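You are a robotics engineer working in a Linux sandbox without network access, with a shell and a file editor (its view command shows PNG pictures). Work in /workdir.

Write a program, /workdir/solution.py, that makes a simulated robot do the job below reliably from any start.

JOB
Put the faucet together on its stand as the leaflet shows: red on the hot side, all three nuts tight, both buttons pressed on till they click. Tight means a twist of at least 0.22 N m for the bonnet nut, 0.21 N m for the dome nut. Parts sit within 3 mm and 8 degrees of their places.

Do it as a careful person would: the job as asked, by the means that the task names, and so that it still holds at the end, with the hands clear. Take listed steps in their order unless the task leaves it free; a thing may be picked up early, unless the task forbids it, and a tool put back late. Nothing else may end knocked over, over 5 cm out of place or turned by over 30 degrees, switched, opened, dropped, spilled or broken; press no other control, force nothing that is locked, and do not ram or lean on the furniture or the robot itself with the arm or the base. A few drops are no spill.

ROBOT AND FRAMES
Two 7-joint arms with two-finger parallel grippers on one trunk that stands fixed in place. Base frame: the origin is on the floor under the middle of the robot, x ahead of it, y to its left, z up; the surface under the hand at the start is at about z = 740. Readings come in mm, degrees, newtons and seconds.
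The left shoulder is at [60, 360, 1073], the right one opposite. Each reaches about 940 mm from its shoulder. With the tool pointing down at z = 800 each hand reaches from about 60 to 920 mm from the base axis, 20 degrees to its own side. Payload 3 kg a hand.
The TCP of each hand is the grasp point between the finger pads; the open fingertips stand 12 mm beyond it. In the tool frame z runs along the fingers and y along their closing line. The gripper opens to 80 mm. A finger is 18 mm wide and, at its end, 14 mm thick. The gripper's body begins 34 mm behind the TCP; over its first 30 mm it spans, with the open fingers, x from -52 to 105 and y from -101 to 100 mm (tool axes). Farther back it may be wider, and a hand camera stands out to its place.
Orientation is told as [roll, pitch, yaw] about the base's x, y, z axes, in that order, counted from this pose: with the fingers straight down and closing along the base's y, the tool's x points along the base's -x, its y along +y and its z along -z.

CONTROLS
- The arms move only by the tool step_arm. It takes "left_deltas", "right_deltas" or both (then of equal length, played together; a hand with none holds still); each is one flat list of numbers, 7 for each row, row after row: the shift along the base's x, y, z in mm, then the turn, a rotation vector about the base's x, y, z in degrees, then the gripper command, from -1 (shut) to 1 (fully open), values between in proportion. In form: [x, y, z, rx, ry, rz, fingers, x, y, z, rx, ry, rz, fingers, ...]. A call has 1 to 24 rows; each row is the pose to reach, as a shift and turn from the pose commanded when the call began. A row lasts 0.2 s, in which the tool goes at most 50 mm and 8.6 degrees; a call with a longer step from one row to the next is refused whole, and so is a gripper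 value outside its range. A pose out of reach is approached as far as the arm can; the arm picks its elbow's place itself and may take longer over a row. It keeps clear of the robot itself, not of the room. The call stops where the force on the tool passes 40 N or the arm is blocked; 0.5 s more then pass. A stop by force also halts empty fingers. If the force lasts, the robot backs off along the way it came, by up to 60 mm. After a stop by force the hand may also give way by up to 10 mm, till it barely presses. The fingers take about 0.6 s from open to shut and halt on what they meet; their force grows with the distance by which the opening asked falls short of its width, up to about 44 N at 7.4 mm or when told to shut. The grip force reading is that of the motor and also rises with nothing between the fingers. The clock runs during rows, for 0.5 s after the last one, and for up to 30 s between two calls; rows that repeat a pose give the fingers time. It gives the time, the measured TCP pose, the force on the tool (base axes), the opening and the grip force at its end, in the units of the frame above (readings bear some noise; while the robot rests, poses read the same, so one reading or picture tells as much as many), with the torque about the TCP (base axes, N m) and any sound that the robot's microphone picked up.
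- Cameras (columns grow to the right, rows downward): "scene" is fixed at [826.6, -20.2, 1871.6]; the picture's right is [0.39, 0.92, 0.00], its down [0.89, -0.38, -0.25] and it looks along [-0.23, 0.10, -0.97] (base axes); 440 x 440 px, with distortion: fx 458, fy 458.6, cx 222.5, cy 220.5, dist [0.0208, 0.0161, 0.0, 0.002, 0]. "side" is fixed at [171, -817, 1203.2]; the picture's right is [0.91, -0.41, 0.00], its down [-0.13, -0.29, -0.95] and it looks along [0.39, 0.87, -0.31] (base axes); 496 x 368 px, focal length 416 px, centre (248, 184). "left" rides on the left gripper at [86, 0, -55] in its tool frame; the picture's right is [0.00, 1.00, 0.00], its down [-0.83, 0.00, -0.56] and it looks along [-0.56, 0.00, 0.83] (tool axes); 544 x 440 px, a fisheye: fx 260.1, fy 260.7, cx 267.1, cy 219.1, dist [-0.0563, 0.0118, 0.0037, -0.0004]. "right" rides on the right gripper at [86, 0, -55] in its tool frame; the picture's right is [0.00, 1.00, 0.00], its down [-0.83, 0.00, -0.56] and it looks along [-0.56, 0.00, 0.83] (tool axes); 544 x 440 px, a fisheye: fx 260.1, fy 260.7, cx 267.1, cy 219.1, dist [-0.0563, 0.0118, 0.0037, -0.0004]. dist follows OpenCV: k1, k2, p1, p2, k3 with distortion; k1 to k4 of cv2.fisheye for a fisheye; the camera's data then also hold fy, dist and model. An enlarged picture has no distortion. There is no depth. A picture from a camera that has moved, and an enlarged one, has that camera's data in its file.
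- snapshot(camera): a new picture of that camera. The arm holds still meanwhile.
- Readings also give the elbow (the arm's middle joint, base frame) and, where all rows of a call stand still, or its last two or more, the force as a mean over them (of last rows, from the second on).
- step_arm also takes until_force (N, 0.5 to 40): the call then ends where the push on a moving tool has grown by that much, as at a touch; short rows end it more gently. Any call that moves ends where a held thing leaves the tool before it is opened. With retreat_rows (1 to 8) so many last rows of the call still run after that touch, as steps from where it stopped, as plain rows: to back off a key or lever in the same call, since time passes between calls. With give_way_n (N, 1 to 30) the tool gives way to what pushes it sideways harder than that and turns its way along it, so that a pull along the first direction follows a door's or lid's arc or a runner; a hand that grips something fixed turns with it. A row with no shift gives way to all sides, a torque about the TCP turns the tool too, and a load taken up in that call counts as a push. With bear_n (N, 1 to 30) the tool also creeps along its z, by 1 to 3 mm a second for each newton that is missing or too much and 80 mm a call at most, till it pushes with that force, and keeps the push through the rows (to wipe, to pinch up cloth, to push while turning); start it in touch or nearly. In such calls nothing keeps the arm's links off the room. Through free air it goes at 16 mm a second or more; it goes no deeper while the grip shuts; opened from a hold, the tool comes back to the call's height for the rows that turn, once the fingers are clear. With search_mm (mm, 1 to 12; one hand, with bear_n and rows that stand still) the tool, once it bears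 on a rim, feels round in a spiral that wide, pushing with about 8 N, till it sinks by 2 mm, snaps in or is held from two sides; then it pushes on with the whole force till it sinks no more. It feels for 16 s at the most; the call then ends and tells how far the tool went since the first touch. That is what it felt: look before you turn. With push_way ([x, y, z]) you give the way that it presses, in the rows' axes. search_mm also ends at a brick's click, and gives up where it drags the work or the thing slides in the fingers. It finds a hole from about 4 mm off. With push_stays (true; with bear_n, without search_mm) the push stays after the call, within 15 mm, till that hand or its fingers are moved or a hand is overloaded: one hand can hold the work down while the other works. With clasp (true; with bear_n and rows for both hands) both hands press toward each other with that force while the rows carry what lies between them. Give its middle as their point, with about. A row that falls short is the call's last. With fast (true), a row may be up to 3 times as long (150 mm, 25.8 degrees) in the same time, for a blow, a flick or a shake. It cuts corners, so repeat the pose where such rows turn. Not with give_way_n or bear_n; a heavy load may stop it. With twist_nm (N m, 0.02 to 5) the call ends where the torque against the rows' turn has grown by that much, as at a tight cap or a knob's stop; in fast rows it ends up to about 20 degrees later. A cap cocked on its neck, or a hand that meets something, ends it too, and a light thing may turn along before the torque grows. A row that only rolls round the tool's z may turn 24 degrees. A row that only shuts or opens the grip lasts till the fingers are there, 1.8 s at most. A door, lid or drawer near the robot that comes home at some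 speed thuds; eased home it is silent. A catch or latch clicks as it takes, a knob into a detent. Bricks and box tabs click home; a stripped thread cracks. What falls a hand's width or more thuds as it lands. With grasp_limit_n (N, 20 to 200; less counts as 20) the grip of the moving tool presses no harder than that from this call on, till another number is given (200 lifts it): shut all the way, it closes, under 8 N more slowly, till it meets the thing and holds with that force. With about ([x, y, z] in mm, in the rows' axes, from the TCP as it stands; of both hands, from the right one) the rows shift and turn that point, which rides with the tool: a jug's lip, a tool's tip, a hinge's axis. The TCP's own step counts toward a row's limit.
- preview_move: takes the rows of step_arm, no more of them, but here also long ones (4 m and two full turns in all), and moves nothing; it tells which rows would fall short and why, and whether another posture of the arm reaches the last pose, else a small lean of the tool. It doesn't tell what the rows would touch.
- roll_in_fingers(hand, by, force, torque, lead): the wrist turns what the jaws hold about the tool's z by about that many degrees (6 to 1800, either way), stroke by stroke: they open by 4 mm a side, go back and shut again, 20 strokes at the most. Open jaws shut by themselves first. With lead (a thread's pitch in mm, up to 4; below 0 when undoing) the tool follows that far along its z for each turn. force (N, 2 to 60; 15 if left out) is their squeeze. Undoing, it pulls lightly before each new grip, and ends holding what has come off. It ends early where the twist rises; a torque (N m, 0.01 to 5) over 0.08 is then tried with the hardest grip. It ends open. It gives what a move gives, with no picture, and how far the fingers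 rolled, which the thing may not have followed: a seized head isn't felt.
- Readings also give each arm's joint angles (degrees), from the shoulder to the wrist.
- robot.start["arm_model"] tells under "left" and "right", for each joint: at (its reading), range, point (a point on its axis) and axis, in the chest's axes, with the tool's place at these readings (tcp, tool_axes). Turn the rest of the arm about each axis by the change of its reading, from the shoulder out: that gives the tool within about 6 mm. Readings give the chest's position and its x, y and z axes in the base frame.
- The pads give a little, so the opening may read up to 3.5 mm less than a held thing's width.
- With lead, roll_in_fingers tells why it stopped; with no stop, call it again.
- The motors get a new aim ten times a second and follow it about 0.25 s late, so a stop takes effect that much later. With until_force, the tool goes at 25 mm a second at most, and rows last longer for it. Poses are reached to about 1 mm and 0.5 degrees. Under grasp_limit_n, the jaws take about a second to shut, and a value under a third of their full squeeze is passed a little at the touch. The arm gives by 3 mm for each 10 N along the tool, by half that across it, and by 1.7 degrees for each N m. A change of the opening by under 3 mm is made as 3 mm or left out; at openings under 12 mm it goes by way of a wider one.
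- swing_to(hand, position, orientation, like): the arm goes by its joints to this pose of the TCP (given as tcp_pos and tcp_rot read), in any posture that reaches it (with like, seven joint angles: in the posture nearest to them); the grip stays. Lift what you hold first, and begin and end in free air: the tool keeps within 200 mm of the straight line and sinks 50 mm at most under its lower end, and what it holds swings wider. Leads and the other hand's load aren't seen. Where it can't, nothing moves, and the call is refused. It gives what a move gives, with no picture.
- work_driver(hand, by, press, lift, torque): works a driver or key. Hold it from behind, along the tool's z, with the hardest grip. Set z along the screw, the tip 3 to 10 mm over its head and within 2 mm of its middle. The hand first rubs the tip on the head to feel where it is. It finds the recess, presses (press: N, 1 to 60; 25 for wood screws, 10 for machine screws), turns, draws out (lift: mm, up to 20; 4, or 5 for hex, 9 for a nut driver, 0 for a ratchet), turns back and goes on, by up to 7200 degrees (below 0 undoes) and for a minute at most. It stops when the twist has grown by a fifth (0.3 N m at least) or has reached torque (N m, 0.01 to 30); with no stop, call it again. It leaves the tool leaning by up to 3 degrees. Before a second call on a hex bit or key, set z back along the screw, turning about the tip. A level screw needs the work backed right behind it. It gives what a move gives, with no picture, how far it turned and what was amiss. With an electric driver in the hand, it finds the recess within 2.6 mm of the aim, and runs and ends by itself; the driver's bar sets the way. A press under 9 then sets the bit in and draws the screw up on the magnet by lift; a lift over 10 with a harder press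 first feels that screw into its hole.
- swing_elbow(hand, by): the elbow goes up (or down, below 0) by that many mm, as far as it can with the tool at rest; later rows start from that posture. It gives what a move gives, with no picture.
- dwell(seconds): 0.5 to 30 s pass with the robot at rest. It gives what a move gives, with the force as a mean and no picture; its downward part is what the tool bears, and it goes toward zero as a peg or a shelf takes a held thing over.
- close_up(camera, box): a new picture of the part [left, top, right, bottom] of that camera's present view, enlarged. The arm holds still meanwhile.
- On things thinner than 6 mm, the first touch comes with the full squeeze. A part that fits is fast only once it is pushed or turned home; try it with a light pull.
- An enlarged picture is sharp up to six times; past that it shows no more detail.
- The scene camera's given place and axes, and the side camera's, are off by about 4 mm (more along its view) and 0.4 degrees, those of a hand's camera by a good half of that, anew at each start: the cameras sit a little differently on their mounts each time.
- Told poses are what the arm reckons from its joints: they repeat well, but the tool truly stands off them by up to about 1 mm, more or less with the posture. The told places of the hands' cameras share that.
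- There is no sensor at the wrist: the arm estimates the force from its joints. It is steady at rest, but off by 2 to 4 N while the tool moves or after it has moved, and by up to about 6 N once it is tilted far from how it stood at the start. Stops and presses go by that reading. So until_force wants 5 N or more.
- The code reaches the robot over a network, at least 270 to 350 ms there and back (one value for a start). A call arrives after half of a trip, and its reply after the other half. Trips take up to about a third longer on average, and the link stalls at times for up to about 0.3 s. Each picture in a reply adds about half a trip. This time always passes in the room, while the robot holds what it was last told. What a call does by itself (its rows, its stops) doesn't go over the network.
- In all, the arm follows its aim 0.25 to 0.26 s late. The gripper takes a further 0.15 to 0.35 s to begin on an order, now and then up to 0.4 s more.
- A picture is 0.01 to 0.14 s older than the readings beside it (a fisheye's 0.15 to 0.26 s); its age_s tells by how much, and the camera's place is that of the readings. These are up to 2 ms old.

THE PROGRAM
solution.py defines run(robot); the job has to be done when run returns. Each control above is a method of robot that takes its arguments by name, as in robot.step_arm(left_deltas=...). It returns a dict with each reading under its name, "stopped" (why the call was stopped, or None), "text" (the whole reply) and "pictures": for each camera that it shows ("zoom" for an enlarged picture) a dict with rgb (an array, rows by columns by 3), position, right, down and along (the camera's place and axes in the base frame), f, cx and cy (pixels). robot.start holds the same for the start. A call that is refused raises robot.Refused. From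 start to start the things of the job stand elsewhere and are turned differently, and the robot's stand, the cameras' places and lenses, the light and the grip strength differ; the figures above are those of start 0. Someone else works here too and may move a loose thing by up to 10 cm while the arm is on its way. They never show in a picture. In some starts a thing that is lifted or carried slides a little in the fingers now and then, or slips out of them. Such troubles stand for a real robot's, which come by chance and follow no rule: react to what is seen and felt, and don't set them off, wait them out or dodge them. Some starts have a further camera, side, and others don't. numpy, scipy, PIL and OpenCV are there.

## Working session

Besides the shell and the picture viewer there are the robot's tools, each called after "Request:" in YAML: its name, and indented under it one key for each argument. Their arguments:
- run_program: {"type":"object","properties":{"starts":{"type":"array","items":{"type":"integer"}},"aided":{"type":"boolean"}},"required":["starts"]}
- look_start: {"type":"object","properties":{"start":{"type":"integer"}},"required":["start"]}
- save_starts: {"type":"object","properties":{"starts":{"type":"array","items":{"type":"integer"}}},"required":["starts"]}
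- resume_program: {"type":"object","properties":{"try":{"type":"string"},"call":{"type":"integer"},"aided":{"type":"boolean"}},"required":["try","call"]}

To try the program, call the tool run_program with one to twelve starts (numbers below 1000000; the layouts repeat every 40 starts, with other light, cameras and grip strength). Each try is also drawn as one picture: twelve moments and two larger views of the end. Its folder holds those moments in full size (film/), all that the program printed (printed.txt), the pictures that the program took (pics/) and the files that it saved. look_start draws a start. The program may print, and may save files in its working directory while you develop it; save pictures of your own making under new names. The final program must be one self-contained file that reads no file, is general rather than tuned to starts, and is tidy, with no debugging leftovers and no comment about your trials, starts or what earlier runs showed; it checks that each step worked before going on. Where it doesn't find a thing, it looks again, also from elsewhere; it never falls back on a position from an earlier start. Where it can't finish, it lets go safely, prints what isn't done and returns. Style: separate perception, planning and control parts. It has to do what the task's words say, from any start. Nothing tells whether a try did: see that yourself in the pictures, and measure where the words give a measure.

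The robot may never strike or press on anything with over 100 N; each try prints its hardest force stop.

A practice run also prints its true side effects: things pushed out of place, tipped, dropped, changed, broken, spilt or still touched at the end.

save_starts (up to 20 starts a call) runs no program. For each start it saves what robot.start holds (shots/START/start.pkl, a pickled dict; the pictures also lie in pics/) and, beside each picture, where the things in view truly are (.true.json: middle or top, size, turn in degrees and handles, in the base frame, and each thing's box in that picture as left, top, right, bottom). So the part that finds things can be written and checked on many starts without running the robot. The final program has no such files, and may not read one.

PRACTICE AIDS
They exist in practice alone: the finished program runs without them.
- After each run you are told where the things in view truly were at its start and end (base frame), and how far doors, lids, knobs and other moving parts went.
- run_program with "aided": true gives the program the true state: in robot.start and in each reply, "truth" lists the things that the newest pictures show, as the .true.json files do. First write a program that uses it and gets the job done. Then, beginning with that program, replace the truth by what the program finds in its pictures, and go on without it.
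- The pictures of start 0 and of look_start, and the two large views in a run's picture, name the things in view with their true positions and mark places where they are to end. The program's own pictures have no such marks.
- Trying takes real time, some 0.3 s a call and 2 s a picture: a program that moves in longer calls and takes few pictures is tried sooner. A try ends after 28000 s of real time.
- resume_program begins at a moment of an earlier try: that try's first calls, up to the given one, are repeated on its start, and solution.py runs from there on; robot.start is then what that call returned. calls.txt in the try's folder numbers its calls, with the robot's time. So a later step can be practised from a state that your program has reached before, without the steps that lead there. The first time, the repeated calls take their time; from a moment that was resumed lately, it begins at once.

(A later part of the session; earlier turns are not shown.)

```bash
cd /workdir/dev; cat p3_perception.py
```

```text
# ====================================================================== perception

EDGE_CONTRAST = 1.6     # grey levels a pixel: weaker slopes are grain


class Camera:
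    """What has been learned about a hand's camera."""

    def __init__(self):
        self.mount = frame()                        # its true place in the frame that it is told to have
        self.table_colour = np.full(3, 128.0)


def pose_of_picture(picture):
    return frame(picture['position'], np.stack([picture[key] for key in ('right', 'down', 'along')], 1))


class View:
    """An enlarged picture (so without distortion), with the hand that took it."""

    def __init__(self, picture, camera, hand=None):
        self.rgb = picture['rgb'].astype(np.float32)
        self.told = pose_of_picture(picture)
        self.focal, self.centre = picture['f'], np.array([picture['cx'], picture['cy']])
        self.camera, self.hand = camera, hand
        self.size = np.array(self.rgb.shape[1::-1])

    @property
    def pose(self):
        return self.told @ self.camera.mount

    @property
    def eye(self):
        return self.pose[:3, 3]

    @cached_property
    def smooth(self):
        return cv2.GaussianBlur(self.rgb, (0, 0), 0.9)

    @cached_property
    def slopes(self):
        soft = cv2.GaussianBlur(self.rgb, (0, 0), 1.5)
        return [cv2.Sobel(soft, -1, dx, 1 - dx, scale=1 / 8) for dx in (1, 0)]

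    @cached_property
    def colours(self):
        """How much each pixel is of each colour, judged against the green table."""
        r, g, b = np.log((cv2.GaussianBlur(self.rgb, (0, 0), 1.2) + 8) / (self.camera.table_colour + 8)).T
        warm, cool, light = (r - g).T, (b - g).T, np.maximum(np.maximum(r, g), b).T
        red = ramp(warm + 0.8 * np.minimum(cool, 0), 0.3, 0.55)
        blue = ramp(cool - warm, 0.25, 0.5)
        brass = ramp(-cool, 0.17, 0.33) * (1 - red)
        black = ramp(-light, 0.7, 1.0) * (1 - brass) * (1 - red) * (1 - blue)
        plain = np.clip(1 - red - blue - brass - black, 0, 1)
        grey = ramp(warm + 0.3 * cool, 0.0, 0.13) * plain
        maps = dict(red=red, blue=blue, brass=brass, black=black,
                    pale=np.maximum(grey, ramp(light, 0.15, 0.5) * plain),
                    white=grey * ramp(light, -0.1, 0.15), dark=grey * ramp(-light, 0.05, 0.25) + black,
                    green=plain - grey)
        return {name: np.ascontiguousarray(value, np.float32) for name, value in maps.items()}

    def project(self, points):
        """The pixels of points of the base frame, and the size of a pixel there."""
        local = carry(inverse(self.pose), points)
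        depth = np.maximum(local[..., 2:], 1e-3)
        return self.centre + self.focal * local[..., :2] / depth, depth[..., 0] / self.focal

    def margin(self, pixels):
        return np.minimum(pixels, self.size - 1 - pixels).min(-1)

    def shows(self, point, margin=10):
        return self.margin(self.project(point)[0]) > margin

    def hidden(self, points, screens, owner=None):
        """Which of the points lie behind one of the screens, the thing that they belong to, or the hand."""
        steps = np.geomspace(0.8, 130, 36)[None, :, None]
        rays = points[:, None] + steps * unit(self.eye - points)[:, None]
        blocked = np.zeros(len(points), bool)
        for thing in screens:
            blocked |= (thing.distance(rays) < 0.05 * steps[..., 0] - 0.5).any(1)
        if owner is not None:
            blocked |= (owner.distance(rays) < -0.25).any(1)
        if self.hand is not None:
            lengths = np.minimum(np.arange(50, 140, 2.5), np.linalg.norm(points - self.eye, axis=1)[:, None] - 0.8)
            local = carry(inverse(self.hand.pose), self.eye + lengths[..., None] * unit(points - self.eye)[:, None])
            blocked |= np.min([solid.distance(local) for solid in self.hand.shape.solids[:7]], axis=(0, 2)) < 0.5
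        return blocked


def sample(image, pixels):
    pixels = np.clip(pixels, -1e4, 1e4).astype(np.float32)
    return cv2.remap(image, pixels[..., 0], pixels[..., 1], cv2.INTER_LINEAR, borderMode=cv2.BORDER_REPLICATE)


class Trace:
    """The visible edges of a thing, as they should lie in one view."""

    def __init__(self, view, thing, screens=()):
        self.view = view
        points, tangents = thing.shape.outline(carry(inverse(thing.pose), view.eye))
        seen = view.margin(view.project(carry(thing.pose, points))[0]) > 4
        seen[seen] = ~view.hidden(carry(thing.pose, points[seen]), screens, thing)
        self.own, self.tangents = points[seen], tangents[seen]
        self.place(thing.pose)

    def place(self, pose):
        self.points = carry(pose, self.own)
        self.pixels, self.scale = self.view.project(self.points)
        self.along = unit(self.view.project(self.points + 0.1 * self.tangents @ pose[:3, :3].T)[0] - self.pixels)
        self.normals = np.stack([-self.along[:, 1], self.along[:, 0]], 1)
        # How far each edge moves across itself in the picture (in mm at its depth) as its point moves.
        camera = self.view.pose[:3, :3]
        slant = np.sum(self.normals * (self.pixels - self.view.centre), 1) / self.view.focal
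        self.pull = np.column_stack([self.normals, -slant]) @ camera.T

    def measure(self, reach):
        """How far (mm) across each edge the picture's own edge lies, and whether there is one."""
        span = max(2.0, reach / np.median(self.scale))
        steps = np.arange(-np.ceil(span) - 1.5, np.ceil(span) + 1.6, 0.5)
        across = self.pixels[:, None] + self.normals[:, None] * steps[None, :, None]
        profile = sum(sample(self.view.smooth, across + k * self.along[:, None]) for k in (-2, -1, 0, 1, 2)) / 5
        slope = np.linalg.norm(profile[:, 2:] - profile[:, :-2], axis=2) / np.sqrt(3)
        before, middle, after = slope[:, :-2], slope[:, 1:-1], slope[:, 2:]
        steps = steps[2:-2]
        peaks = np.sqrt(middle) * (middle >= np.maximum(before, after)) * np.exp(-0.5 * (steps / span) ** 2)
        pick = np.arange(len(peaks)), peaks.argmax(1)
        bend = np.minimum(before[pick] - 2 * middle[pick] + after[pick], -1e-6)
        offset = steps[pick[1]] + 0.25 * (before[pick] - after[pick]) / bend
        return offset * self.scale, (peaks[pick] > 0) & (middle[pick] > EDGE_CONTRAST)

    def agreement(self):
        """For each point, how well an edge of the picture lies on it: 0 to 1."""
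        offset, found = self.measure(0.8)
        return found * np.exp(-0.5 * (offset / np.maximum(0.35, 0.6 * self.scale)) ** 2)

    def support(self, shifts):
        """The summed strength of the picture's edges under the trace, for each shift of the thing."""
        pixels = self.view.project(self.points + shifts[:, None])[0]
        slope = sum(sample(image, pixels) * self.normals[:, k, None] for k, image in enumerate(self.view.slopes))
        return np.tanh(np.linalg.norm(slope, axis=2) / 8).sum(1)


def traces_of(thing, views, screens=()):
    return [trace for trace in (Trace(view, thing, screens) for view in views) if len(trace.own) >= 8]


def small_move(change):
    return frame(change[:3], turn(change[3:]))


def levers(pull, arms, axes):
    return np.hstack([pull @ axes, np.radians(np.cross(arms, pull)) @ axes])


def fit(thing, views, slack, screens=(), reach=2.5, pivot=None, camera=None):
    """The thing moved till its edges lie on the pictures' edges; its score tells how well they do.

    slack is how far it may plausibly be off: three shifts and three turns in the pivot's frame.
    Given a camera (the one that took the views), its mount is fitted along with the thing.
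    """
    slack = np.maximum(np.concatenate([slack, [2.5, 2.5, 2.5, 0.3, 0.3, 0.3] if camera else []]), 1e-3)
    change, result = np.zeros(len(slack)), Thing(thing.shape, thing.pose)
    pivot = frame(thing.position) if pivot is None else pivot
    traces = traces_of(result, views, screens)
    for round_, now in enumerate(np.geomspace(reach, 0.5, 8)):
        if round_ == 4:
            traces = traces_of(result, views, screens)
        if not traces:
            return result
        rows, misses, weights, tolerances = [], [], [], []
        for trace in traces:
            offset, found = trace.measure(now)
            row = levers(trace.pull, trace.points - pivot[:3, 3], pivot[:3, :3])
            if camera:
                row = np.hstack([row, -levers(trace.pull, trace.points - trace.view.eye, trace.view.pose[:3, :3])])
            rows.append(row)
            misses.append(offset)
            weights.append(found * min(1.0, 30 / len(offset)) / (0.06 + 0.3 * trace.scale) ** 2)
            tolerances.append(np.maximum(now / 3, 0.4 * trace.scale))
        rows, misses, weights, tolerances = map(np.concatenate, (rows, misses, weights, tolerances))
        step = np.zeros(len(slack))
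        for _ in range(6):
            trust = weights / (1 + ((misses - rows @ step) / tolerances) ** 2)
            step = np.linalg.solve(rows.T @ (rows * trust[:, None]) + np.diag(slack ** -2.0),
                                   rows.T @ (trust * misses) - change / slack ** 2)
        change += step
        result.pose = pivot @ small_move(change[:6]) @ inverse(pivot) @ thing.pose
        if camera:
            camera.mount = small_move(change[6:])
        for trace in traces:
            trace.place(result.pose)
    agreement = np.concatenate([trace.agreement() for trace in traces])
    result.score = agreement.sum() / max(len(agreement), 30)
    return result


def slide_onto_edges(thing, views, shifts, screens=()):
    """The thing at that one of the shifts where the most edges lie under its own."""
    traces = traces_of(thing, views, screens)
    if not traces:
        return Thing(thing.shape, thing.pose)
    support = sum(trace.support(shifts) for trace in traces) / max(30, sum(len(trace.own) for trace in traces))
    return Thing(thing.shape, shifted(thing.pose, shifts[support.argmax()]), support.max())


def grid(first, second, span, spacing):
    """Shifts that fill a square along two directions."""
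    ticks = np.arange(-span, span + 1e-6, spacing)
    return (ticks[:, None, None] * first + ticks[None, :, None] * second).reshape(-1, 3)


def paint_score(thing, views, screens=()):
    """How well the colours in the views suit the thing: about 1 at best."""
    total = 0.0
    for colour, weight, points in thing.shape.paint:
        points = carry(thing.pose, points[::len(points) // 80 + 1])
        values = []
        for view in views:
            pixels = view.project(points)[0]
            seen = (view.margin(pixels) > 1) & ~view.hidden(points, screens)
            values.append(sample(view.colours[colour], pixels[None])[0][seen])
        values = np.concatenate(values)
        total += weight * (values.mean() if len(values) else 0.0)
    return total


class Mosaic:
    """The views' colours, laid out on level planes as if seen from straight above."""

    low, high, spacing = np.array([240.0, -760.0]), np.array([1060.0, 760.0]), 2.5

    def __init__(self, views):
        self.views = views
        ticks = [np.arange(a, b, self.spacing) for a, b in zip(self.low, self.high)]
        self.cells = np.stack(np.meshgrid(*ticks, [0.0], indexing='ij'), -1)[:, :, 0]
        self.planes = {}

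    def layer(self, colour, z):
        z = 8 * round(z / 8)
        if z not in self.planes:
            cells, looks = self.cells + Z * z, []
            for view in self.views:
                pixels = view.project(cells)[0].astype(np.float32)
                weight = ramp(view.margin(pixels), 0, 15) * unit(view.eye - cells)[..., 2] ** 10
                looks.append((view, pixels, weight.astype(np.float32)))
            self.planes[z] = looks
        looks = self.planes[z]
        return sum(sample(view.colours[colour], pixels) * weight for view, pixels, weight in looks) / \
            np.maximum(sum(weight for _, _, weight in looks), 1e-6)

    @cached_property
    def table(self):
        """The cells that lie well inside the table's edges."""
        green = cv2.morphologyEx((self.layer('green', TABLE_Z) > 0.4).astype(np.uint8), cv2.MORPH_OPEN, np.ones((9, 9)))
        if not green.any():
            return green == 0
        return cv2.erode(cv2.fillConvexPoly(green, cv2.convexHull(cv2.findNonZero(green)), 1), np.ones((21, 21))) > 0

    def candidates(self, shape, count, known=(), floor=TABLE_Z):
        """The poses on a level floor, clear of known things, at which the colours suit the shape best."""
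        best = np.full(self.cells.shape[:2], -np.inf)
        chosen, poses = np.zeros(best.shape, int), []
        height = carry(shape.rests[0], shape.middle)[2]
        layers = {colour: self.layer(colour, floor + height) for colour in {entry[0] for entry in shape.paint}}
        for rest in shape.rests:
            for yaw in np.arange(0, shape.period, 5) if shape.period > 90 else [0]:
                pose = frame(rotation=turn(Z * yaw)) @ shifted(rest, -carry(rest, shape.middle) * (X + Y))
                score = sum(cv2.filter2D(layer, -1, self.kernel(shape, pose, colour), borderType=cv2.BORDER_CONSTANT)
                            for colour, layer in layers.items())
                chosen[score > best] = len(poses)
                best = np.maximum(best, score)
                poses.append(pose)
        best[~self.table] = -np.inf
        best -= 0.5 * self.footprints(known, floor)
        found = []
        for _ in range(count):
            cell = np.unravel_index(best.argmax(), best.shape)
            if best[cell] < 0.15:
                break
            found.append(Thing(shape, shifted(poses[chosen[cell]], self.cells[cell] + Z * floor), best[cell]))
            best[np.linalg.norm(self.cells - self.cells[cell], axis=2) < min(shape.radius + 4, 30)] = -np.inf
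        return found

    def footprints(self, things, floor):
        """The cells over which one of the things stands higher than a floor."""
        taken = np.zeros(self.cells.shape[:2], np.uint8)
        for thing in things:
            for solid in thing.shape.solids:
                skin = carry(thing.pose, solid.skin(thing.shape.spacing))
                cells = np.rint((skin[skin[:, 2] > floor + 1, :2] - self.low) / self.spacing).astype(np.int32)
                if len(cells):
                    cv2.fillConvexPoly(taken, cv2.convexHull(cells[:, ::-1].copy()), 1)
        return taken

    def kernel(self, shape, pose, colour):
        entries = [(weight, np.rint(carry(pose, points)[:, :2] / self.spacing).astype(int))
                   for name, weight, points in shape.paint if name == colour]
        half = np.max([np.abs(cells).max(0) for _, cells in entries], axis=0)
        kernel = np.zeros(2 * half + 1, np.float32)
        for weight, cells in entries:
            np.add.at(kernel, tuple((cells + half).T), weight / len(cells))
        return kernel


def facing(views, thing, count=3):
    """Those of the views that show a thing best."""
    shown = [view for view in views if view.shows(thing.middle)]
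    return sorted(shown, key=lambda view: np.linalg.norm(view.eye - thing.middle))[:count]


def about_middle(thing, rotation):
    middle = thing.middle
    return Thing(thing.shape, frame(middle) @ frame(rotation=rotation) @ frame(-middle) @ thing.pose)


def rested(thing):
    """A long thing raised or lowered till it touches the table."""
    return Thing(thing.shape, shifted(thing.pose, Z * (TABLE_Z - thing.skin[:, 2].min())))


def variants(guess):
    """The turns and leans that the colours alone can't tell from a guess."""
    shape = guess.shape
    if shape.period <= 90:
        return [about_middle(guess, turn(Z * shape.period * k / 3)) for k in range(3 if shape.period else 1)]
    yaws = (0, -3, 3) if shape is SPOUT or shape.period < 360 else (0, -3, 3, 180, 177, 183)
    things = [about_middle(guess, turn(Z * yaw)) for yaw in yaws]
    if shape is PLATE:
        leans = [X * a for a in (-8, 8)] + [Y * a for a in (-20, -10, 10, 20)]
        things += [rested(about_middle(thing, turn(thing.pose[:3, :3] @ lean))) for thing in things for lean in leans]
    if shape is SPOUT:
        things += [rested(about_middle(thing, turn(np.cross(thing.pose[:3, 0], Z) * a)))
                   for thing in things for a in (-9, 9)]
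    return things


def refit(thing, views, screens=(), reach=2.5):
    """A lying thing fitted to the views; its score is the product of its edges' and its colours'."""
    shape = thing.shape
    lean = 5 if shape.leans else 0
    close = sum(np.linalg.norm(view.eye - thing.middle) < 250 for view in views)
    rise = 3 if shape.leans else 1.0 * (close > 1)
    thing = fit(thing, views, [4, 4, rise, lean, lean, 6 if shape.period else 0], screens, reach)
    if shape.paint:
        thing.score *= ramp(paint_score(thing, views, screens), 0.0, 0.45)
    return thing


def settle(guesses, views, screens=(), spread=6):
    """The best fit that lies near one of the guesses."""
    slid = [slide_onto_edges(guess, views, grid(X, Y, spread, 1.2), screens) for guess in guesses]
    slid.sort(key=lambda thing: -thing.score)
    return max((refit(thing, views, screens) for thing in slid[:4]), key=lambda thing: thing.score)


def overlap(a, b):
    return max(np.mean(b.distance(a.skin) < -1), np.mean(a.distance(b.skin) < -1)) > 0.15


def recognise(wanted, mosaic, known, least=0.3, floor=TABLE_Z):
    """The wanted shapes (with their numbers) as far as the mosaic's views show them clear of known things."""
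    fits = []
    for shape, number in wanted.items():
        for guess in mosaic.candidates(shape, number + 3, known, floor):
            views = facing(mosaic.views, guess)
            if views:
                fits.append(settle(variants(guess), views, known))
    found = []
    for thing in sorted(fits, key=lambda thing: -thing.score):
        if thing.score > least and sum(other.shape is thing.shape for other in found) < wanted[thing.shape] \
                and not any(overlap(thing, other) for other in [*known, *found]):
            found.append(thing)
    return found


class Scene:
    """What is known to be on the table."""

    def __init__(self):
        self.stand = {}         # its pose as each hand sees it
        self.furniture = []     # the leaflet, the rack and the rod's holder
        self.loose = []         # the parts that lie about
        self.built = []         # the parts on the stand, in its frame

    def things(self, side, without=None, built=None):
        """All things but one, as a hand sees them, with all or so many of the parts on the stand."""
        stand = self.stand[side]
        faucet = [Thing(STAND, stand)] + [Thing(part.shape, stand @ part.pose) for part in self.built[:built]]
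        return [thing for thing in faucet + self.furniture + self.loose if thing is not without]

    def around(self, side, thing, span=150):
        """The other things that may hide one."""
        return [other for other in self.things(side, thing) if other.distance(thing.middle) < span]

    def missing(self, held=()):
        """The parts whose places aren't known, with their numbers."""
        known = [thing.shape for thing in [*self.loose, *self.built, *held]]
        return {shape: number - known.count(shape) for shape, number in LOOSE_PARTS.items()
                if number > known.count(shape)}

    def take_stock(self, side, mosaic):
        """Find the furniture and the parts that are still unknown."""
        if GASKET in self.missing():
            self.loose += recognise({GASKET: 1}, mosaic, self.things(side), floor=TABLE_Z + RACK.height)
        have = [thing.shape for thing in self.furniture]
        self.furniture += recognise({shape: 1 for shape in (LEAFLET, RACK, HOLDER) if shape not in have},
                                    mosaic, self.things(side))
        if ROD not in [thing.shape for thing in self.loose + self.built]:
            self.loose += [Thing(ROD, holder.pose @ frame(ROD_SOCKET)) for holder in self.furniture
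                           if holder.shape is HOLDER]
        self.loose += recognise(self.missing(), mosaic, self.things(side))

    def review(self, side, view):
        """Forget the parts that a view shows to be gone, and look in it for the missing ones."""
        count = len(self.loose)
        for thing in [thing for thing in self.loose if thing.shape is not ROD]:
            others = self.around(side, thing)
            spots = carry(thing.pose, thing.shape.paint[0][2][::7])
            if view.shows(spots, 15).all() and view.hidden(spots, others).mean() < 0.2:
                if refit(thing, [view], others).score < 0.2 and settle([thing], [view], others).score < 0.25:
                    self.loose.remove(thing)
        if len(self.loose) < count:
            self.loose += recognise(self.missing(), Mosaic([view]), self.things(side), 0.45)
```

```bash
cd /workdir/dev; cat p4_planning.py
```

```text
# ======================================================================== planning

TRAVEL_Z = 898.0        # the hand and its load pass over everything on the table at this height
MOST_STRETCH, EASY_STRETCH = 712.0, 660.0       # from the shoulder to the wrist
MOST_TWIST, EASY_TWIST = 150.0, 110.0           # of the last joint, from the middle of its range
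LIGHT_PUSH, FIRM_PUSH = 10.0, 34.0

# Where each part is gripped: the height of the TCP over the part's foot, and the part's width there.
GRIPS = {GASKET: (11.5, 55), PLATE: (14, 55), SEAT: (17, 20), BONNET: (18, 35), DOME: (14.5, 28), SLEEVE: (31, 45),
         HANDLE: (18, 40), ROD: (110, 14.6), SPOUT: (42, 30),
         **{shape: (48, 8) for shape in CARTRIDGES.values()}, **{shape: (14, 22) for shape in BUTTONS.values()}}


class Reach:
    """What an arm can reach with its elbow up."""
    UPPER_ARM, FOREARM, WRIST_LINK, HAND = 327.0, 393.0, 88.0, 207.0

    def __init__(self, start, side):
        model = start['arm_model'][side]
        self.shoulder = np.array(start['chest position']) + np.array(model['point'][0]) @ start['chest axes']
        self.middle_twist = np.mean(model['range'][6]) * np.sign(np.dot(model['axis'][6], model['tool_axes'][2]) * -1)

    def posture(self, pose):
        """The stretch and the twist with which the arm holds the tool in a pose."""
        fingers = pose[:3, 2]
        wrist = flange = pose[:3, 3] - self.HAND * fingers
        for _ in range(3):
            stretch, way = np.linalg.norm(wrist - self.shoulder), unit(wrist - self.shoulder)
            cosine = (self.FOREARM ** 2 + stretch ** 2 - self.UPPER_ARM ** 2) / (2 * self.FOREARM * stretch)
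            forearm = turn(unit(np.cross(Z, way)) * (np.degrees(np.arccos(min(cosine, 1.0))) - 12)) @ way
            link = unit(forearm - (forearm @ fingers) * fingers)
            wrist = flange - self.WRIST_LINK * link
        twist = np.degrees(np.arctan2(np.cross(link, pose[:3, 0]) @ fingers, -link @ pose[:3, 0]))
        return np.linalg.norm(wrist - self.shoulder), wrap(twist - self.middle_twist)

    def cost(self, pose, room=0.0):
        """How awkward a pose is; infinite if it is out of reach or leaves less room than asked to twist."""
        stretch, twist = self.posture(pose)
        twist = abs(twist) + room
        if stretch > MOST_STRETCH or twist > MOST_TWIST:
            return np.inf
        return stretch / 600 + 3 * ramp(stretch, EASY_STRETCH, MOST_STRETCH) + \
            twist / 200 + 2 * ramp(twist, EASY_TWIST, MOST_TWIST)

    def route(self, start, goal, step=45.0):
        """Poses along the straight line to a goal that turn the way round which the last joint allows."""
        first, last = start[:3, :3], goal[:3, :3]
        swing = rotvec_of(turn_between(first[:, 2], last[:, 2]))
        roll = rotvec_of(last @ (turn(swing) @ first).T) @ -last[:, 2]
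        unrolled = self.posture(frame(goal[:3, 3], turn(swing) @ first))[1]
        drift = wrap(unrolled - self.posture(start)[1])
        wanted = self.posture(goal)[1] - self.posture(start)[1] - drift
        roll += 360 * round((wanted - roll) / 360) * (abs(roll) > 25)
        shift = goal[:3, 3] - start[:3, 3]
        count = int(np.ceil(max(1, np.linalg.norm(shift) / step, np.hypot(np.linalg.norm(swing), roll) / 8)))
        return [frame(start[:3, 3] + share * shift, turn(share * swing) @ first @ turn(-Z * share * roll))
                for share in np.arange(1, count + 1) / count]


@dataclass(eq=False)
class Grasp:
    pose: np.ndarray        # of the tool, in the part's frame
    width: float
    cost: float = 0.0
    play: float = 12.0      # how much wider than the part the fingers open

    @property
    def opening(self):
        return self.width + self.play


def tool_pose(position, yaw=0.0, lean=0.0):
    """The tool pointing down, then leaning about its closing line (above 0: the camera rises)."""
    return frame(position, turn(Z * yaw) @ turn(Y * lean) @ TOOL_DOWN)


def plain_grasps(shape):
    """The grasps with which a part can be put in its place."""
    height, width = GRIPS[shape]
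    if shape in (GASKET, PLATE):        # at the middle: held to one side, they wedge on the post
        return [Grasp(tool_pose((3.5, 0, height), yaw), width) for yaw in (90, -90)]
    if shape is SPOUT:                  # leaning away from the hand that holds the tube
        return [Grasp(tool_pose(Z * height, 180, -10), width)]
    return [Grasp(tool_pose(Z * height, yaw), width) for yaw in range(0, 360, 15)]


def tube_grasp(spout, index=3, share=0.63, way=1, roll=0):
    """From above on a lying spout's tube; with way 1 the camera is on the outlet's side."""
    up, tube = Y * np.sign(spout.pose[2, 1]), SPOUT.solids[index]
    axes = np.stack([way * tube.axis, np.cross(-up, way * tube.axis), -up], 1)
    middle = frame(tube.start + share * (tube.end - tube.start), axes @ turn(X * roll))
    return Grasp(middle @ frame(Z * -4), 2 * tube.radius, abs(roll) / 10 + (index == 4))


def carrying_grasps(thing):
    """All grasps with which a part can be taken from where it lies, leaning ones too."""
    if thing.shape is SPOUT:
        upright_ones = [tube_grasp(thing, *spot, way, roll) for spot in ((2, 0.45), (2, 0.8), (3, 0.5), (4, 0.5))
                        for way in (1, -1) for roll in (0, 15, -15)]
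        upright_ones += [Grasp(frame((0, 4 * up, 24.5), np.stack([way * up * X, way * Z, -up * Y], 1)), 49, 1.0)
                         for way in (1, -1) for up in [np.sign(thing.pose[2, 1])]]
    elif thing.shape in (GASKET, PLATE):
        height, width = GRIPS[thing.shape]
        upright_ones = [Grasp(tool_pose((3.5, y, height), yaw), width, abs(y) / 40)
                        for y in (-60, -48, -24, 0, 24, 48, 60) for yaw in (90, -90)]
        upright_ones += [Grasp(tool_pose((0, y, height + 1), yaw), 20.5, 3.0, 8.5)      # a finger in a big hole
                         for y in (72.5, -72.5) for yaw in (0, 180)]
    else:
        upright_ones = plain_grasps(thing.shape)
    grasps = []
    for grasp in upright_ones:
        for lean in (0, *[way * angle for angle in (12, 16, 20, 24, 28, 36, 44) for way in (1, -1)]):
            pad = frame(Z * (5 + abs(lean) / 12))
            pose = grasp.pose @ frame(Z * 6, turn(Y * lean)) @ inverse(pad) if lean else grasp.pose
            grasps.append(off_the_table(thing, replace(grasp, pose=pose, cost=grasp.cost + abs(lean) / 10)))
    return [grasp for grasp in grasps if grasp]


def off_the_table(thing, grasp):
    """The grasp, drawn back as far as the fingertips need to stay off the table; none if that is too far."""
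    tool, outer = thing.pose @ grasp.pose, grasp.opening / 2 + 12
    tips = carry(tool, [(x, y, FINGERTIP) for x in (9, -9) for y in (outer, -outer)])[:, 2].min()
    rise = max(0.0, TABLE_Z + 1 - tips)
    return replace(grasp, pose=shifted(grasp.pose, thing.pose[2, :3] * rise)) if rise < 6 else None


class Obstacles:
    """The things around a place, as points, also lowered: what comes from above has to pass them."""
    DROPS = (0, 12, 25, 50, 80, 120)

    def __init__(self, things, place, span=260):
        self.things, self.points, self.owners = things, np.zeros((0, 3)), np.zeros(0, int)
        for index, thing in enumerate(things):
            skin = thing.skin[np.linalg.norm(thing.skin[:, :2] - place[:2], axis=1) < span]
            if len(skin):
                points = np.vstack([skin - Z * drop for drop in self.DROPS])
                points = points[points[:, 2] > TABLE_Z]
                points = points[np.unique(np.rint(points / 3) @ [1, 1e3, 1e6], return_index=True)[1]]
                self.points = np.vstack([self.points, points])
                self.owners = np.append(self.owners, np.full(len(points), index))

    def clearance(self, body, above=-np.inf):
        """How near a body comes to the points above a height (30 at most), and to which thing."""
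        local = carry(inverse(body.pose), self.points)
        best, owner = 30.0, None
        for solid in body.shape.solids:
            low, high = solid.bounds
            near = np.all((local > low - best) & (local < high + best), 1) & (self.points[:, 2] > above)
            if near.any():
                distances = solid.distance(local[near])
                if distances.min() < best:
                    best, owner = distances.min(), self.things[self.owners[near][distances.argmin()]]
        return best, owner

    def hide(self, tool, point):
        """Whether something stands between the hand's camera and a point."""
        ray = point + np.linspace(0.1, 1, 25)[:, None] * (carry(tool, (86, 0, -55)) - point)
        return any(thing.distance(ray).min() < 0 for thing in self.things)


def crowding(clearance):
    return np.inf if clearance < 1.5 else 4 * ramp(-clearance, -12, -1.5) ** 2


def lowest_point(pose, opening):
    corners = np.vstack([np.stack(np.meshgrid(*np.transpose(solid.bounds)), -1).reshape(-1, 3)
                         for solid in gripper(opening).solids[:-1]])
    return carry(pose, corners)[:, 2].min()


def rate_grasps(reach, thing, grasps, obstacles, enough=6):
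    """The best of the grasps that are free and in reach, with their whole costs; also the things in the way."""
    costs = [grasp.cost + max(reach.cost(thing.pose @ grasp.pose),
                              reach.cost(at_height(thing.pose @ grasp.pose, TRAVEL_Z + 30))) for grasp in grasps]
    rated, blockers = [], []
    for index in np.argsort(costs):
        if costs[index] == np.inf or (len(rated) >= enough and costs[index] > rated[enough - 1].cost):
            break
        grasp = grasps[index]
        tool = thing.pose @ grasp.pose
        for play in (12, 5) if grasp.play == 12 else [grasp.play]:
            clearance, blocker = obstacles.clearance(Thing(gripper(grasp.width + play), tool))
            if clearance > 4:
                break
        if crowding(clearance) == np.inf:
            blockers.append(blocker)
        elif lowest_point(tool, grasp.width + play) > TABLE_Z - 1:
            cost = costs[index] + crowding(clearance) + (play < 12) + 2 * obstacles.hide(tool, tool[:3, 3] - Z * 5)
            rated = sorted([*rated, Grasp(grasp.pose, grasp.width, cost, play)], key=lambda other: other.cost)
    return rated, blockers


def tool_cost(reach, tool, opening, obstacles, room=0.0):
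    """How awkward it is to come down to a pose, and to twist by room degrees either way there."""
    cost = max(reach.cost(tool, room), reach.cost(shifted(tool, Z * 100), room))
    if cost == np.inf or lowest_point(tool, opening) < TABLE_Z - 1:
        return np.inf
    hands = [Thing(gripper(opening), shifted(tool, Z) @ frame(rotation=turn(Z * twist))) for twist in {-room, 0, room}]
    return cost + crowding(min(obstacles.clearance(hand)[0] for hand in hands) + 1.5)


def travel_height(tool, load=None):
    """The height of the TCP at which the hand, turned like this, and its load pass over everything."""
    lowest = lowest_point(tool, 40)
    if load is not None:
        lowest = min(lowest, carry(tool, load.skin)[:, 2].min())
    return TRAVEL_Z + tool[2, 3] - lowest


@dataclass(eq=False)
class Step:
    """A step of the leaflet. Heights are over the deck."""
    title: str
    shape: Shape
    place: tuple            # of the part's foot, in the stand's frame
    entry: float            # from this height down, its foot may touch the stand
    caught: float           # below this height, it has found its way in
    release: float          # the hand takes it down to this height, or as far as it goes
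    top: float              # the height of the face that is pressed once it is home
    straddle: float = 0.0   # the opening of the fingers that press it
    force: float = LIGHT_PUSH
    screwed: bool = False
    clicks: bool = False

    @property
    def part(self):
        return Thing(self.shape, frame(self.place))


def both_sides(title, shapes, foot, *numbers, **more):
    return [Step(f'{title} on the {side} side', shape, (0, y, foot), *numbers, **more)
            for side, y, shape in zip(('hot', 'cold'), (VALVE_Y, -VALVE_Y), shapes)]


STEPS = [
    Step('the gasket', GASKET, (0, 0, 0), 75, 72, 28.7, 3, 21, FIRM_PUSH),
    Step('the deck plate', PLATE, (0, 0, 3), 75, 28.8, 27, 13, 21),
    *both_sides('the valve seat', [SEAT] * 2, 4, 30, 28, 25, VALVE_TOP),
    *both_sides('the cartridge', CARTRIDGES.values(), 14, 30, 28.5, 12, 73, force=FIRM_PUSH),
    *both_sides('the bonnet nut', [BONNET] * 2, 21.5, 73, 29, 24, 37.5, 14, screwed=True),
    Step('the spout', SPOUT, (0, 0, 13.5), 75, 16.5, 11.5, 63, 14),
    Step('the dome nut', DOME, (0, 0, 63), 75, 74, 70, 81, screwed=True),
    *both_sides('the trim sleeve', [SLEEVE] * 2, 13, 73, 17, 11, 43, 14),
    *both_sides('the handle', [HANDLE] * 2, 43, 73, 47, 41, 67, 14),
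    *both_sides('the button', BUTTONS.values(), 68, 73, 72, 66.5, 79, force=FIRM_PUSH, clicks=True),
    Step('the lift rod', ROD, (ROD_X, 0, -12), 32, -8, -14, 104),
]


@dataclass(eq=False)
class Errand:
    """A hand takes a part with a grasp."""
    cost: float
    side: str
    thing: Thing
    grasp: Grasp


def cheapest(options):
    """Of (cost, ...) entries the one that costs least; an infinite cost if there is none."""
    return min(options, key=lambda option: option[0], default=(np.inf, None))


def opposite(side):
    return 'right' if side == 'left' else 'left'


class Planner:
    """Chooses hands, grasps and poses from what is known of the scene."""

    def __init__(self, scene, reaches):
        self.scene, self.reaches = scene, reaches

    def obstacles(self, side, place, without=None, more=()):
        return Obstacles([*self.scene.things(side, without), *more], place)

    def grasps(self, side, thing, grasps, more=()):
        return rate_grasps(self.reaches[side], thing, grasps, self.obstacles(side, thing.position, thing, more))

    def goal(self, side, step, grasp, thing=None):
        """(cost, pose) in which a hand best brings a part to its place."""
        stand = self.scene.stand[side]
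        goals = [stand @ frame((*step.place[:2], max(step.release, step.place[2]) + 2))]
        if step.shape.period < 360:
            own = heading(-grasp.pose[:3, 0])
            goals = [goals[0] @ frame(rotation=turn(Z * (yaw - own))) for yaw in range(0, 360, 30)]
        obstacles = Obstacles(self.scene.things(side, thing, STEPS.index(step)), goals[0][:3, 3])
        return cheapest([(tool_cost(self.reaches[side], goal @ grasp.pose, grasp.width + 7, obstacles, 45 * step.screwed)
                          + 2 * obstacles.hide(goal @ grasp.pose, goal[:3, 3] + Z * step.shape.height), goal)
                         for goal in goals])

    def meeting(self, side, grasp):
        """(cost, pose) in which a hand that holds the spout's tube best offers the hub to the other hand."""
        outward, up = (1 if side == 'left' else -1), -np.sign(grasp.pose[1, 2])
        axes = np.stack([up * outward * X, up * unit((0, outward, 1)), unit((0, -outward, 1))], 1)
        poses = [frame((x, 0, 1010), turn(Z * yaw) @ axes) @ frame((40, 0, -40))
                 for x in (500, 560) for yaw in range(-30, 31, 15)]
        taking = plain_grasps(SPOUT)[0].pose
        return cheapest([(self.reaches[side].cost(pose @ grasp.pose) + self.reaches[opposite(side)].cost(pose @ taking),
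                          pose) for pose in poses])

    def fetching(self, step):
        """The best errand that gets a step's part to its place, if there is one."""
        errands = []
        for thing in [thing for thing in self.scene.loose if thing.shape is step.shape]:
            for side in self.reaches:
                if thing.shape is SPOUT:
                    for grasp in self.grasps(side, thing, [tube_grasp(thing)])[0]:
                        rest = self.meeting(side, grasp)[0] + self.goal(opposite(side), step, plain_grasps(SPOUT)[0], thing)[0]
                        errands.append(Errand(grasp.cost + rest, side, thing, grasp))
                    continue
                grasps = carrying_grasps(thing) if thing.shape is ROD else plain_grasps(thing.shape)
                for grasp in self.grasps(side, thing, grasps)[0][:1 if thing.shape.period < 360 and thing.shape is not ROD else 6]:
                    errands.append(Errand(grasp.cost + self.goal(side, step, grasp, thing)[0], side, thing, grasp))
        return min((errand for errand in errands if errand.cost < np.inf), key=lambda errand: errand.cost, default=None)

    def finished_faucet(self, side):
        return [Thing(step.shape, self.scene.stand[side] @ step.part.pose) for step in STEPS if step.shape is not ROD]

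    def free_spots(self, side, thing):
        """Places near the robot with room for a part and a hand, the best first."""
        others = [*self.scene.things(side, thing), *self.finished_faucet(side)]
        taken = cKDTree(np.vstack([other.skin[:, :2] for other in others]))
        spots = np.stack(np.meshgrid(np.arange(390, 640, 20), np.arange(-400, 401, 20), [TABLE_Z]), -1).reshape(-1, 3)
        room = taken.query(spots[:, :2])[0] - np.linalg.norm((thing.shape.skin - thing.shape.middle)[:, :2], axis=1).max()
        costs = np.abs(spots[:, 1]) / 200 + spots[:, 0] / 400 - np.minimum(room, 70) / 25
        useful = (room > 15) & (np.linalg.norm(spots - thing.middle, axis=1) > 60)
        return spots[useful][np.argsort(costs[useful])]

    def resting_place(self, side, thing, grasp):
        """(cost, pose) in which a hand best sets a part down."""
        shape = thing.shape
        if shape is ROD:
            socket = next(other.pose for other in self.scene.furniture if other.shape is HOLDER) @ frame(ROD_SOCKET)
            poses = [socket @ frame(rotation=turn(Z * yaw)) for yaw in range(0, 360, 30)]
            return cheapest([(self.reaches[side].cost(pose @ grasp.pose), pose) for pose in poses])
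        rest = max(shape.rests, key=lambda pose: pose[2, :3] @ thing.pose[2, :3])
        rest = shifted(rest, -carry(rest, shape.middle) * (X + Y))
        for spot in self.free_spots(side, thing)[:12]:
            obstacles = self.obstacles(side, spot, thing)
            poses = [frame(spot, turn(Z * yaw)) @ rest
                     for yaw in (range(-60, 61, 30) if shape is SPOUT else range(0, 360, 30))]
            best = cheapest([(tool_cost(self.reaches[side], pose @ grasp.pose, grasp.opening, obstacles), pose)
                             for pose in poses])
            if best[0] < np.inf:
                return best
        return np.inf, None

    def shifting(self, things, depth=2):
        """The best errand that moves one of the things to a free spot, or else one of those in their way."""
        errands, blockers = [], []
        for thing in things:
            for side in self.reaches:
                grasps, in_the_way = self.grasps(side, thing, carrying_grasps(thing))
                blockers += in_the_way
                for grasp in grasps * (thing.shape is not ROD):
                    cost = self.resting_place(side, thing, grasp)[0]
                    if cost < np.inf:
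                        errands.append(Errand(grasp.cost + cost, side, thing, grasp))
                        break
        blockers = [thing for thing in self.scene.loose if thing in blockers and thing.shape not in (ROD, GASKET)]
        if not errands and blockers and depth:
            return self.shifting(blockers, depth - 1)
        return min(errands, key=lambda errand: errand.cost, default=None)

    def shut_in(self):
        """The loose parts that the spout would keep the hands from."""
        return [thing for thing in self.scene.loose if thing.shape not in (SPOUT, ROD)
                and np.linalg.norm(thing.position - self.scene.stand['right'][:3, 3]) < 260
                and not any(self.grasps(side, thing, plain_grasps(thing.shape), self.finished_faucet(side))[0]
                            for side in self.reaches)]

    def way_out(self, side, thing):
        """The least level shift that takes a lying part out from under the deck's edge."""
        stand = self.scene.stand[side]
        skin, (low, high) = carry(inverse(stand), thing.skin), STAND.solids[0].bounds
        skin = skin[skin[:, 2] < low[2]]
        shifts = [length * way for length in range(0, 60, 3) for way in (X, -X, Y, -Y)]
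        return next((stand[:3, :3] @ shift for shift in shifts
                     if not np.all((skin + shift > low - 2.5)[:, :2] & (skin + shift < high + 2.5)[:, :2], 1).any()), 0 * X)

    def screwing(self, step):
        """(cost, side, pose) in which a hand best holds a nut that is home, in the middle of a stroke."""
        grasp = plain_grasps(step.shape)[0]
        goals = {side: self.goal(side, step, grasp) for side in self.reaches}
        return cheapest([(cost, side, at_height(goal, self.scene.stand[side][2, 3] + step.place[2]) @ grasp.pose)
                         for side, (cost, goal) in goals.items()])

    def pressing(self, step):
        """(cost, side, pose) in which a hand's fingertips best press on a part that is home."""
        options = []
        for side, reach in self.reaches.items():
            spot = self.scene.stand[side] @ frame((*step.place[:2], step.top))
            if step.shape in (GASKET, PLATE):       # leaning, so that the hand's body clears the post
                tools = [spot @ tool_pose(0 * Z, yaw, 45) @ frame((9, 0, -FINGERTIP)) for yaw in (180, 165, 195, 0, 15, -15)]
                obstacles = Obstacles(self.scene.furniture + self.scene.loose, spot[:3, 3])
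            else:
                tools = [spot @ tool_pose(Z * FINGERTIP, yaw) for yaw in range(0, 360, 30)]
                obstacles = Obstacles([thing for thing in self.scene.things(side)
                                       if thing.shape is STAND and step.place[1] or apart(thing.pose, spot) > 10], spot[:3, 3])
            options += [(tool_cost(reach, tool, step.straddle, obstacles) + index / 100, side, tool)
                        for index, tool in enumerate(tools)]
        return cheapest(options)
```

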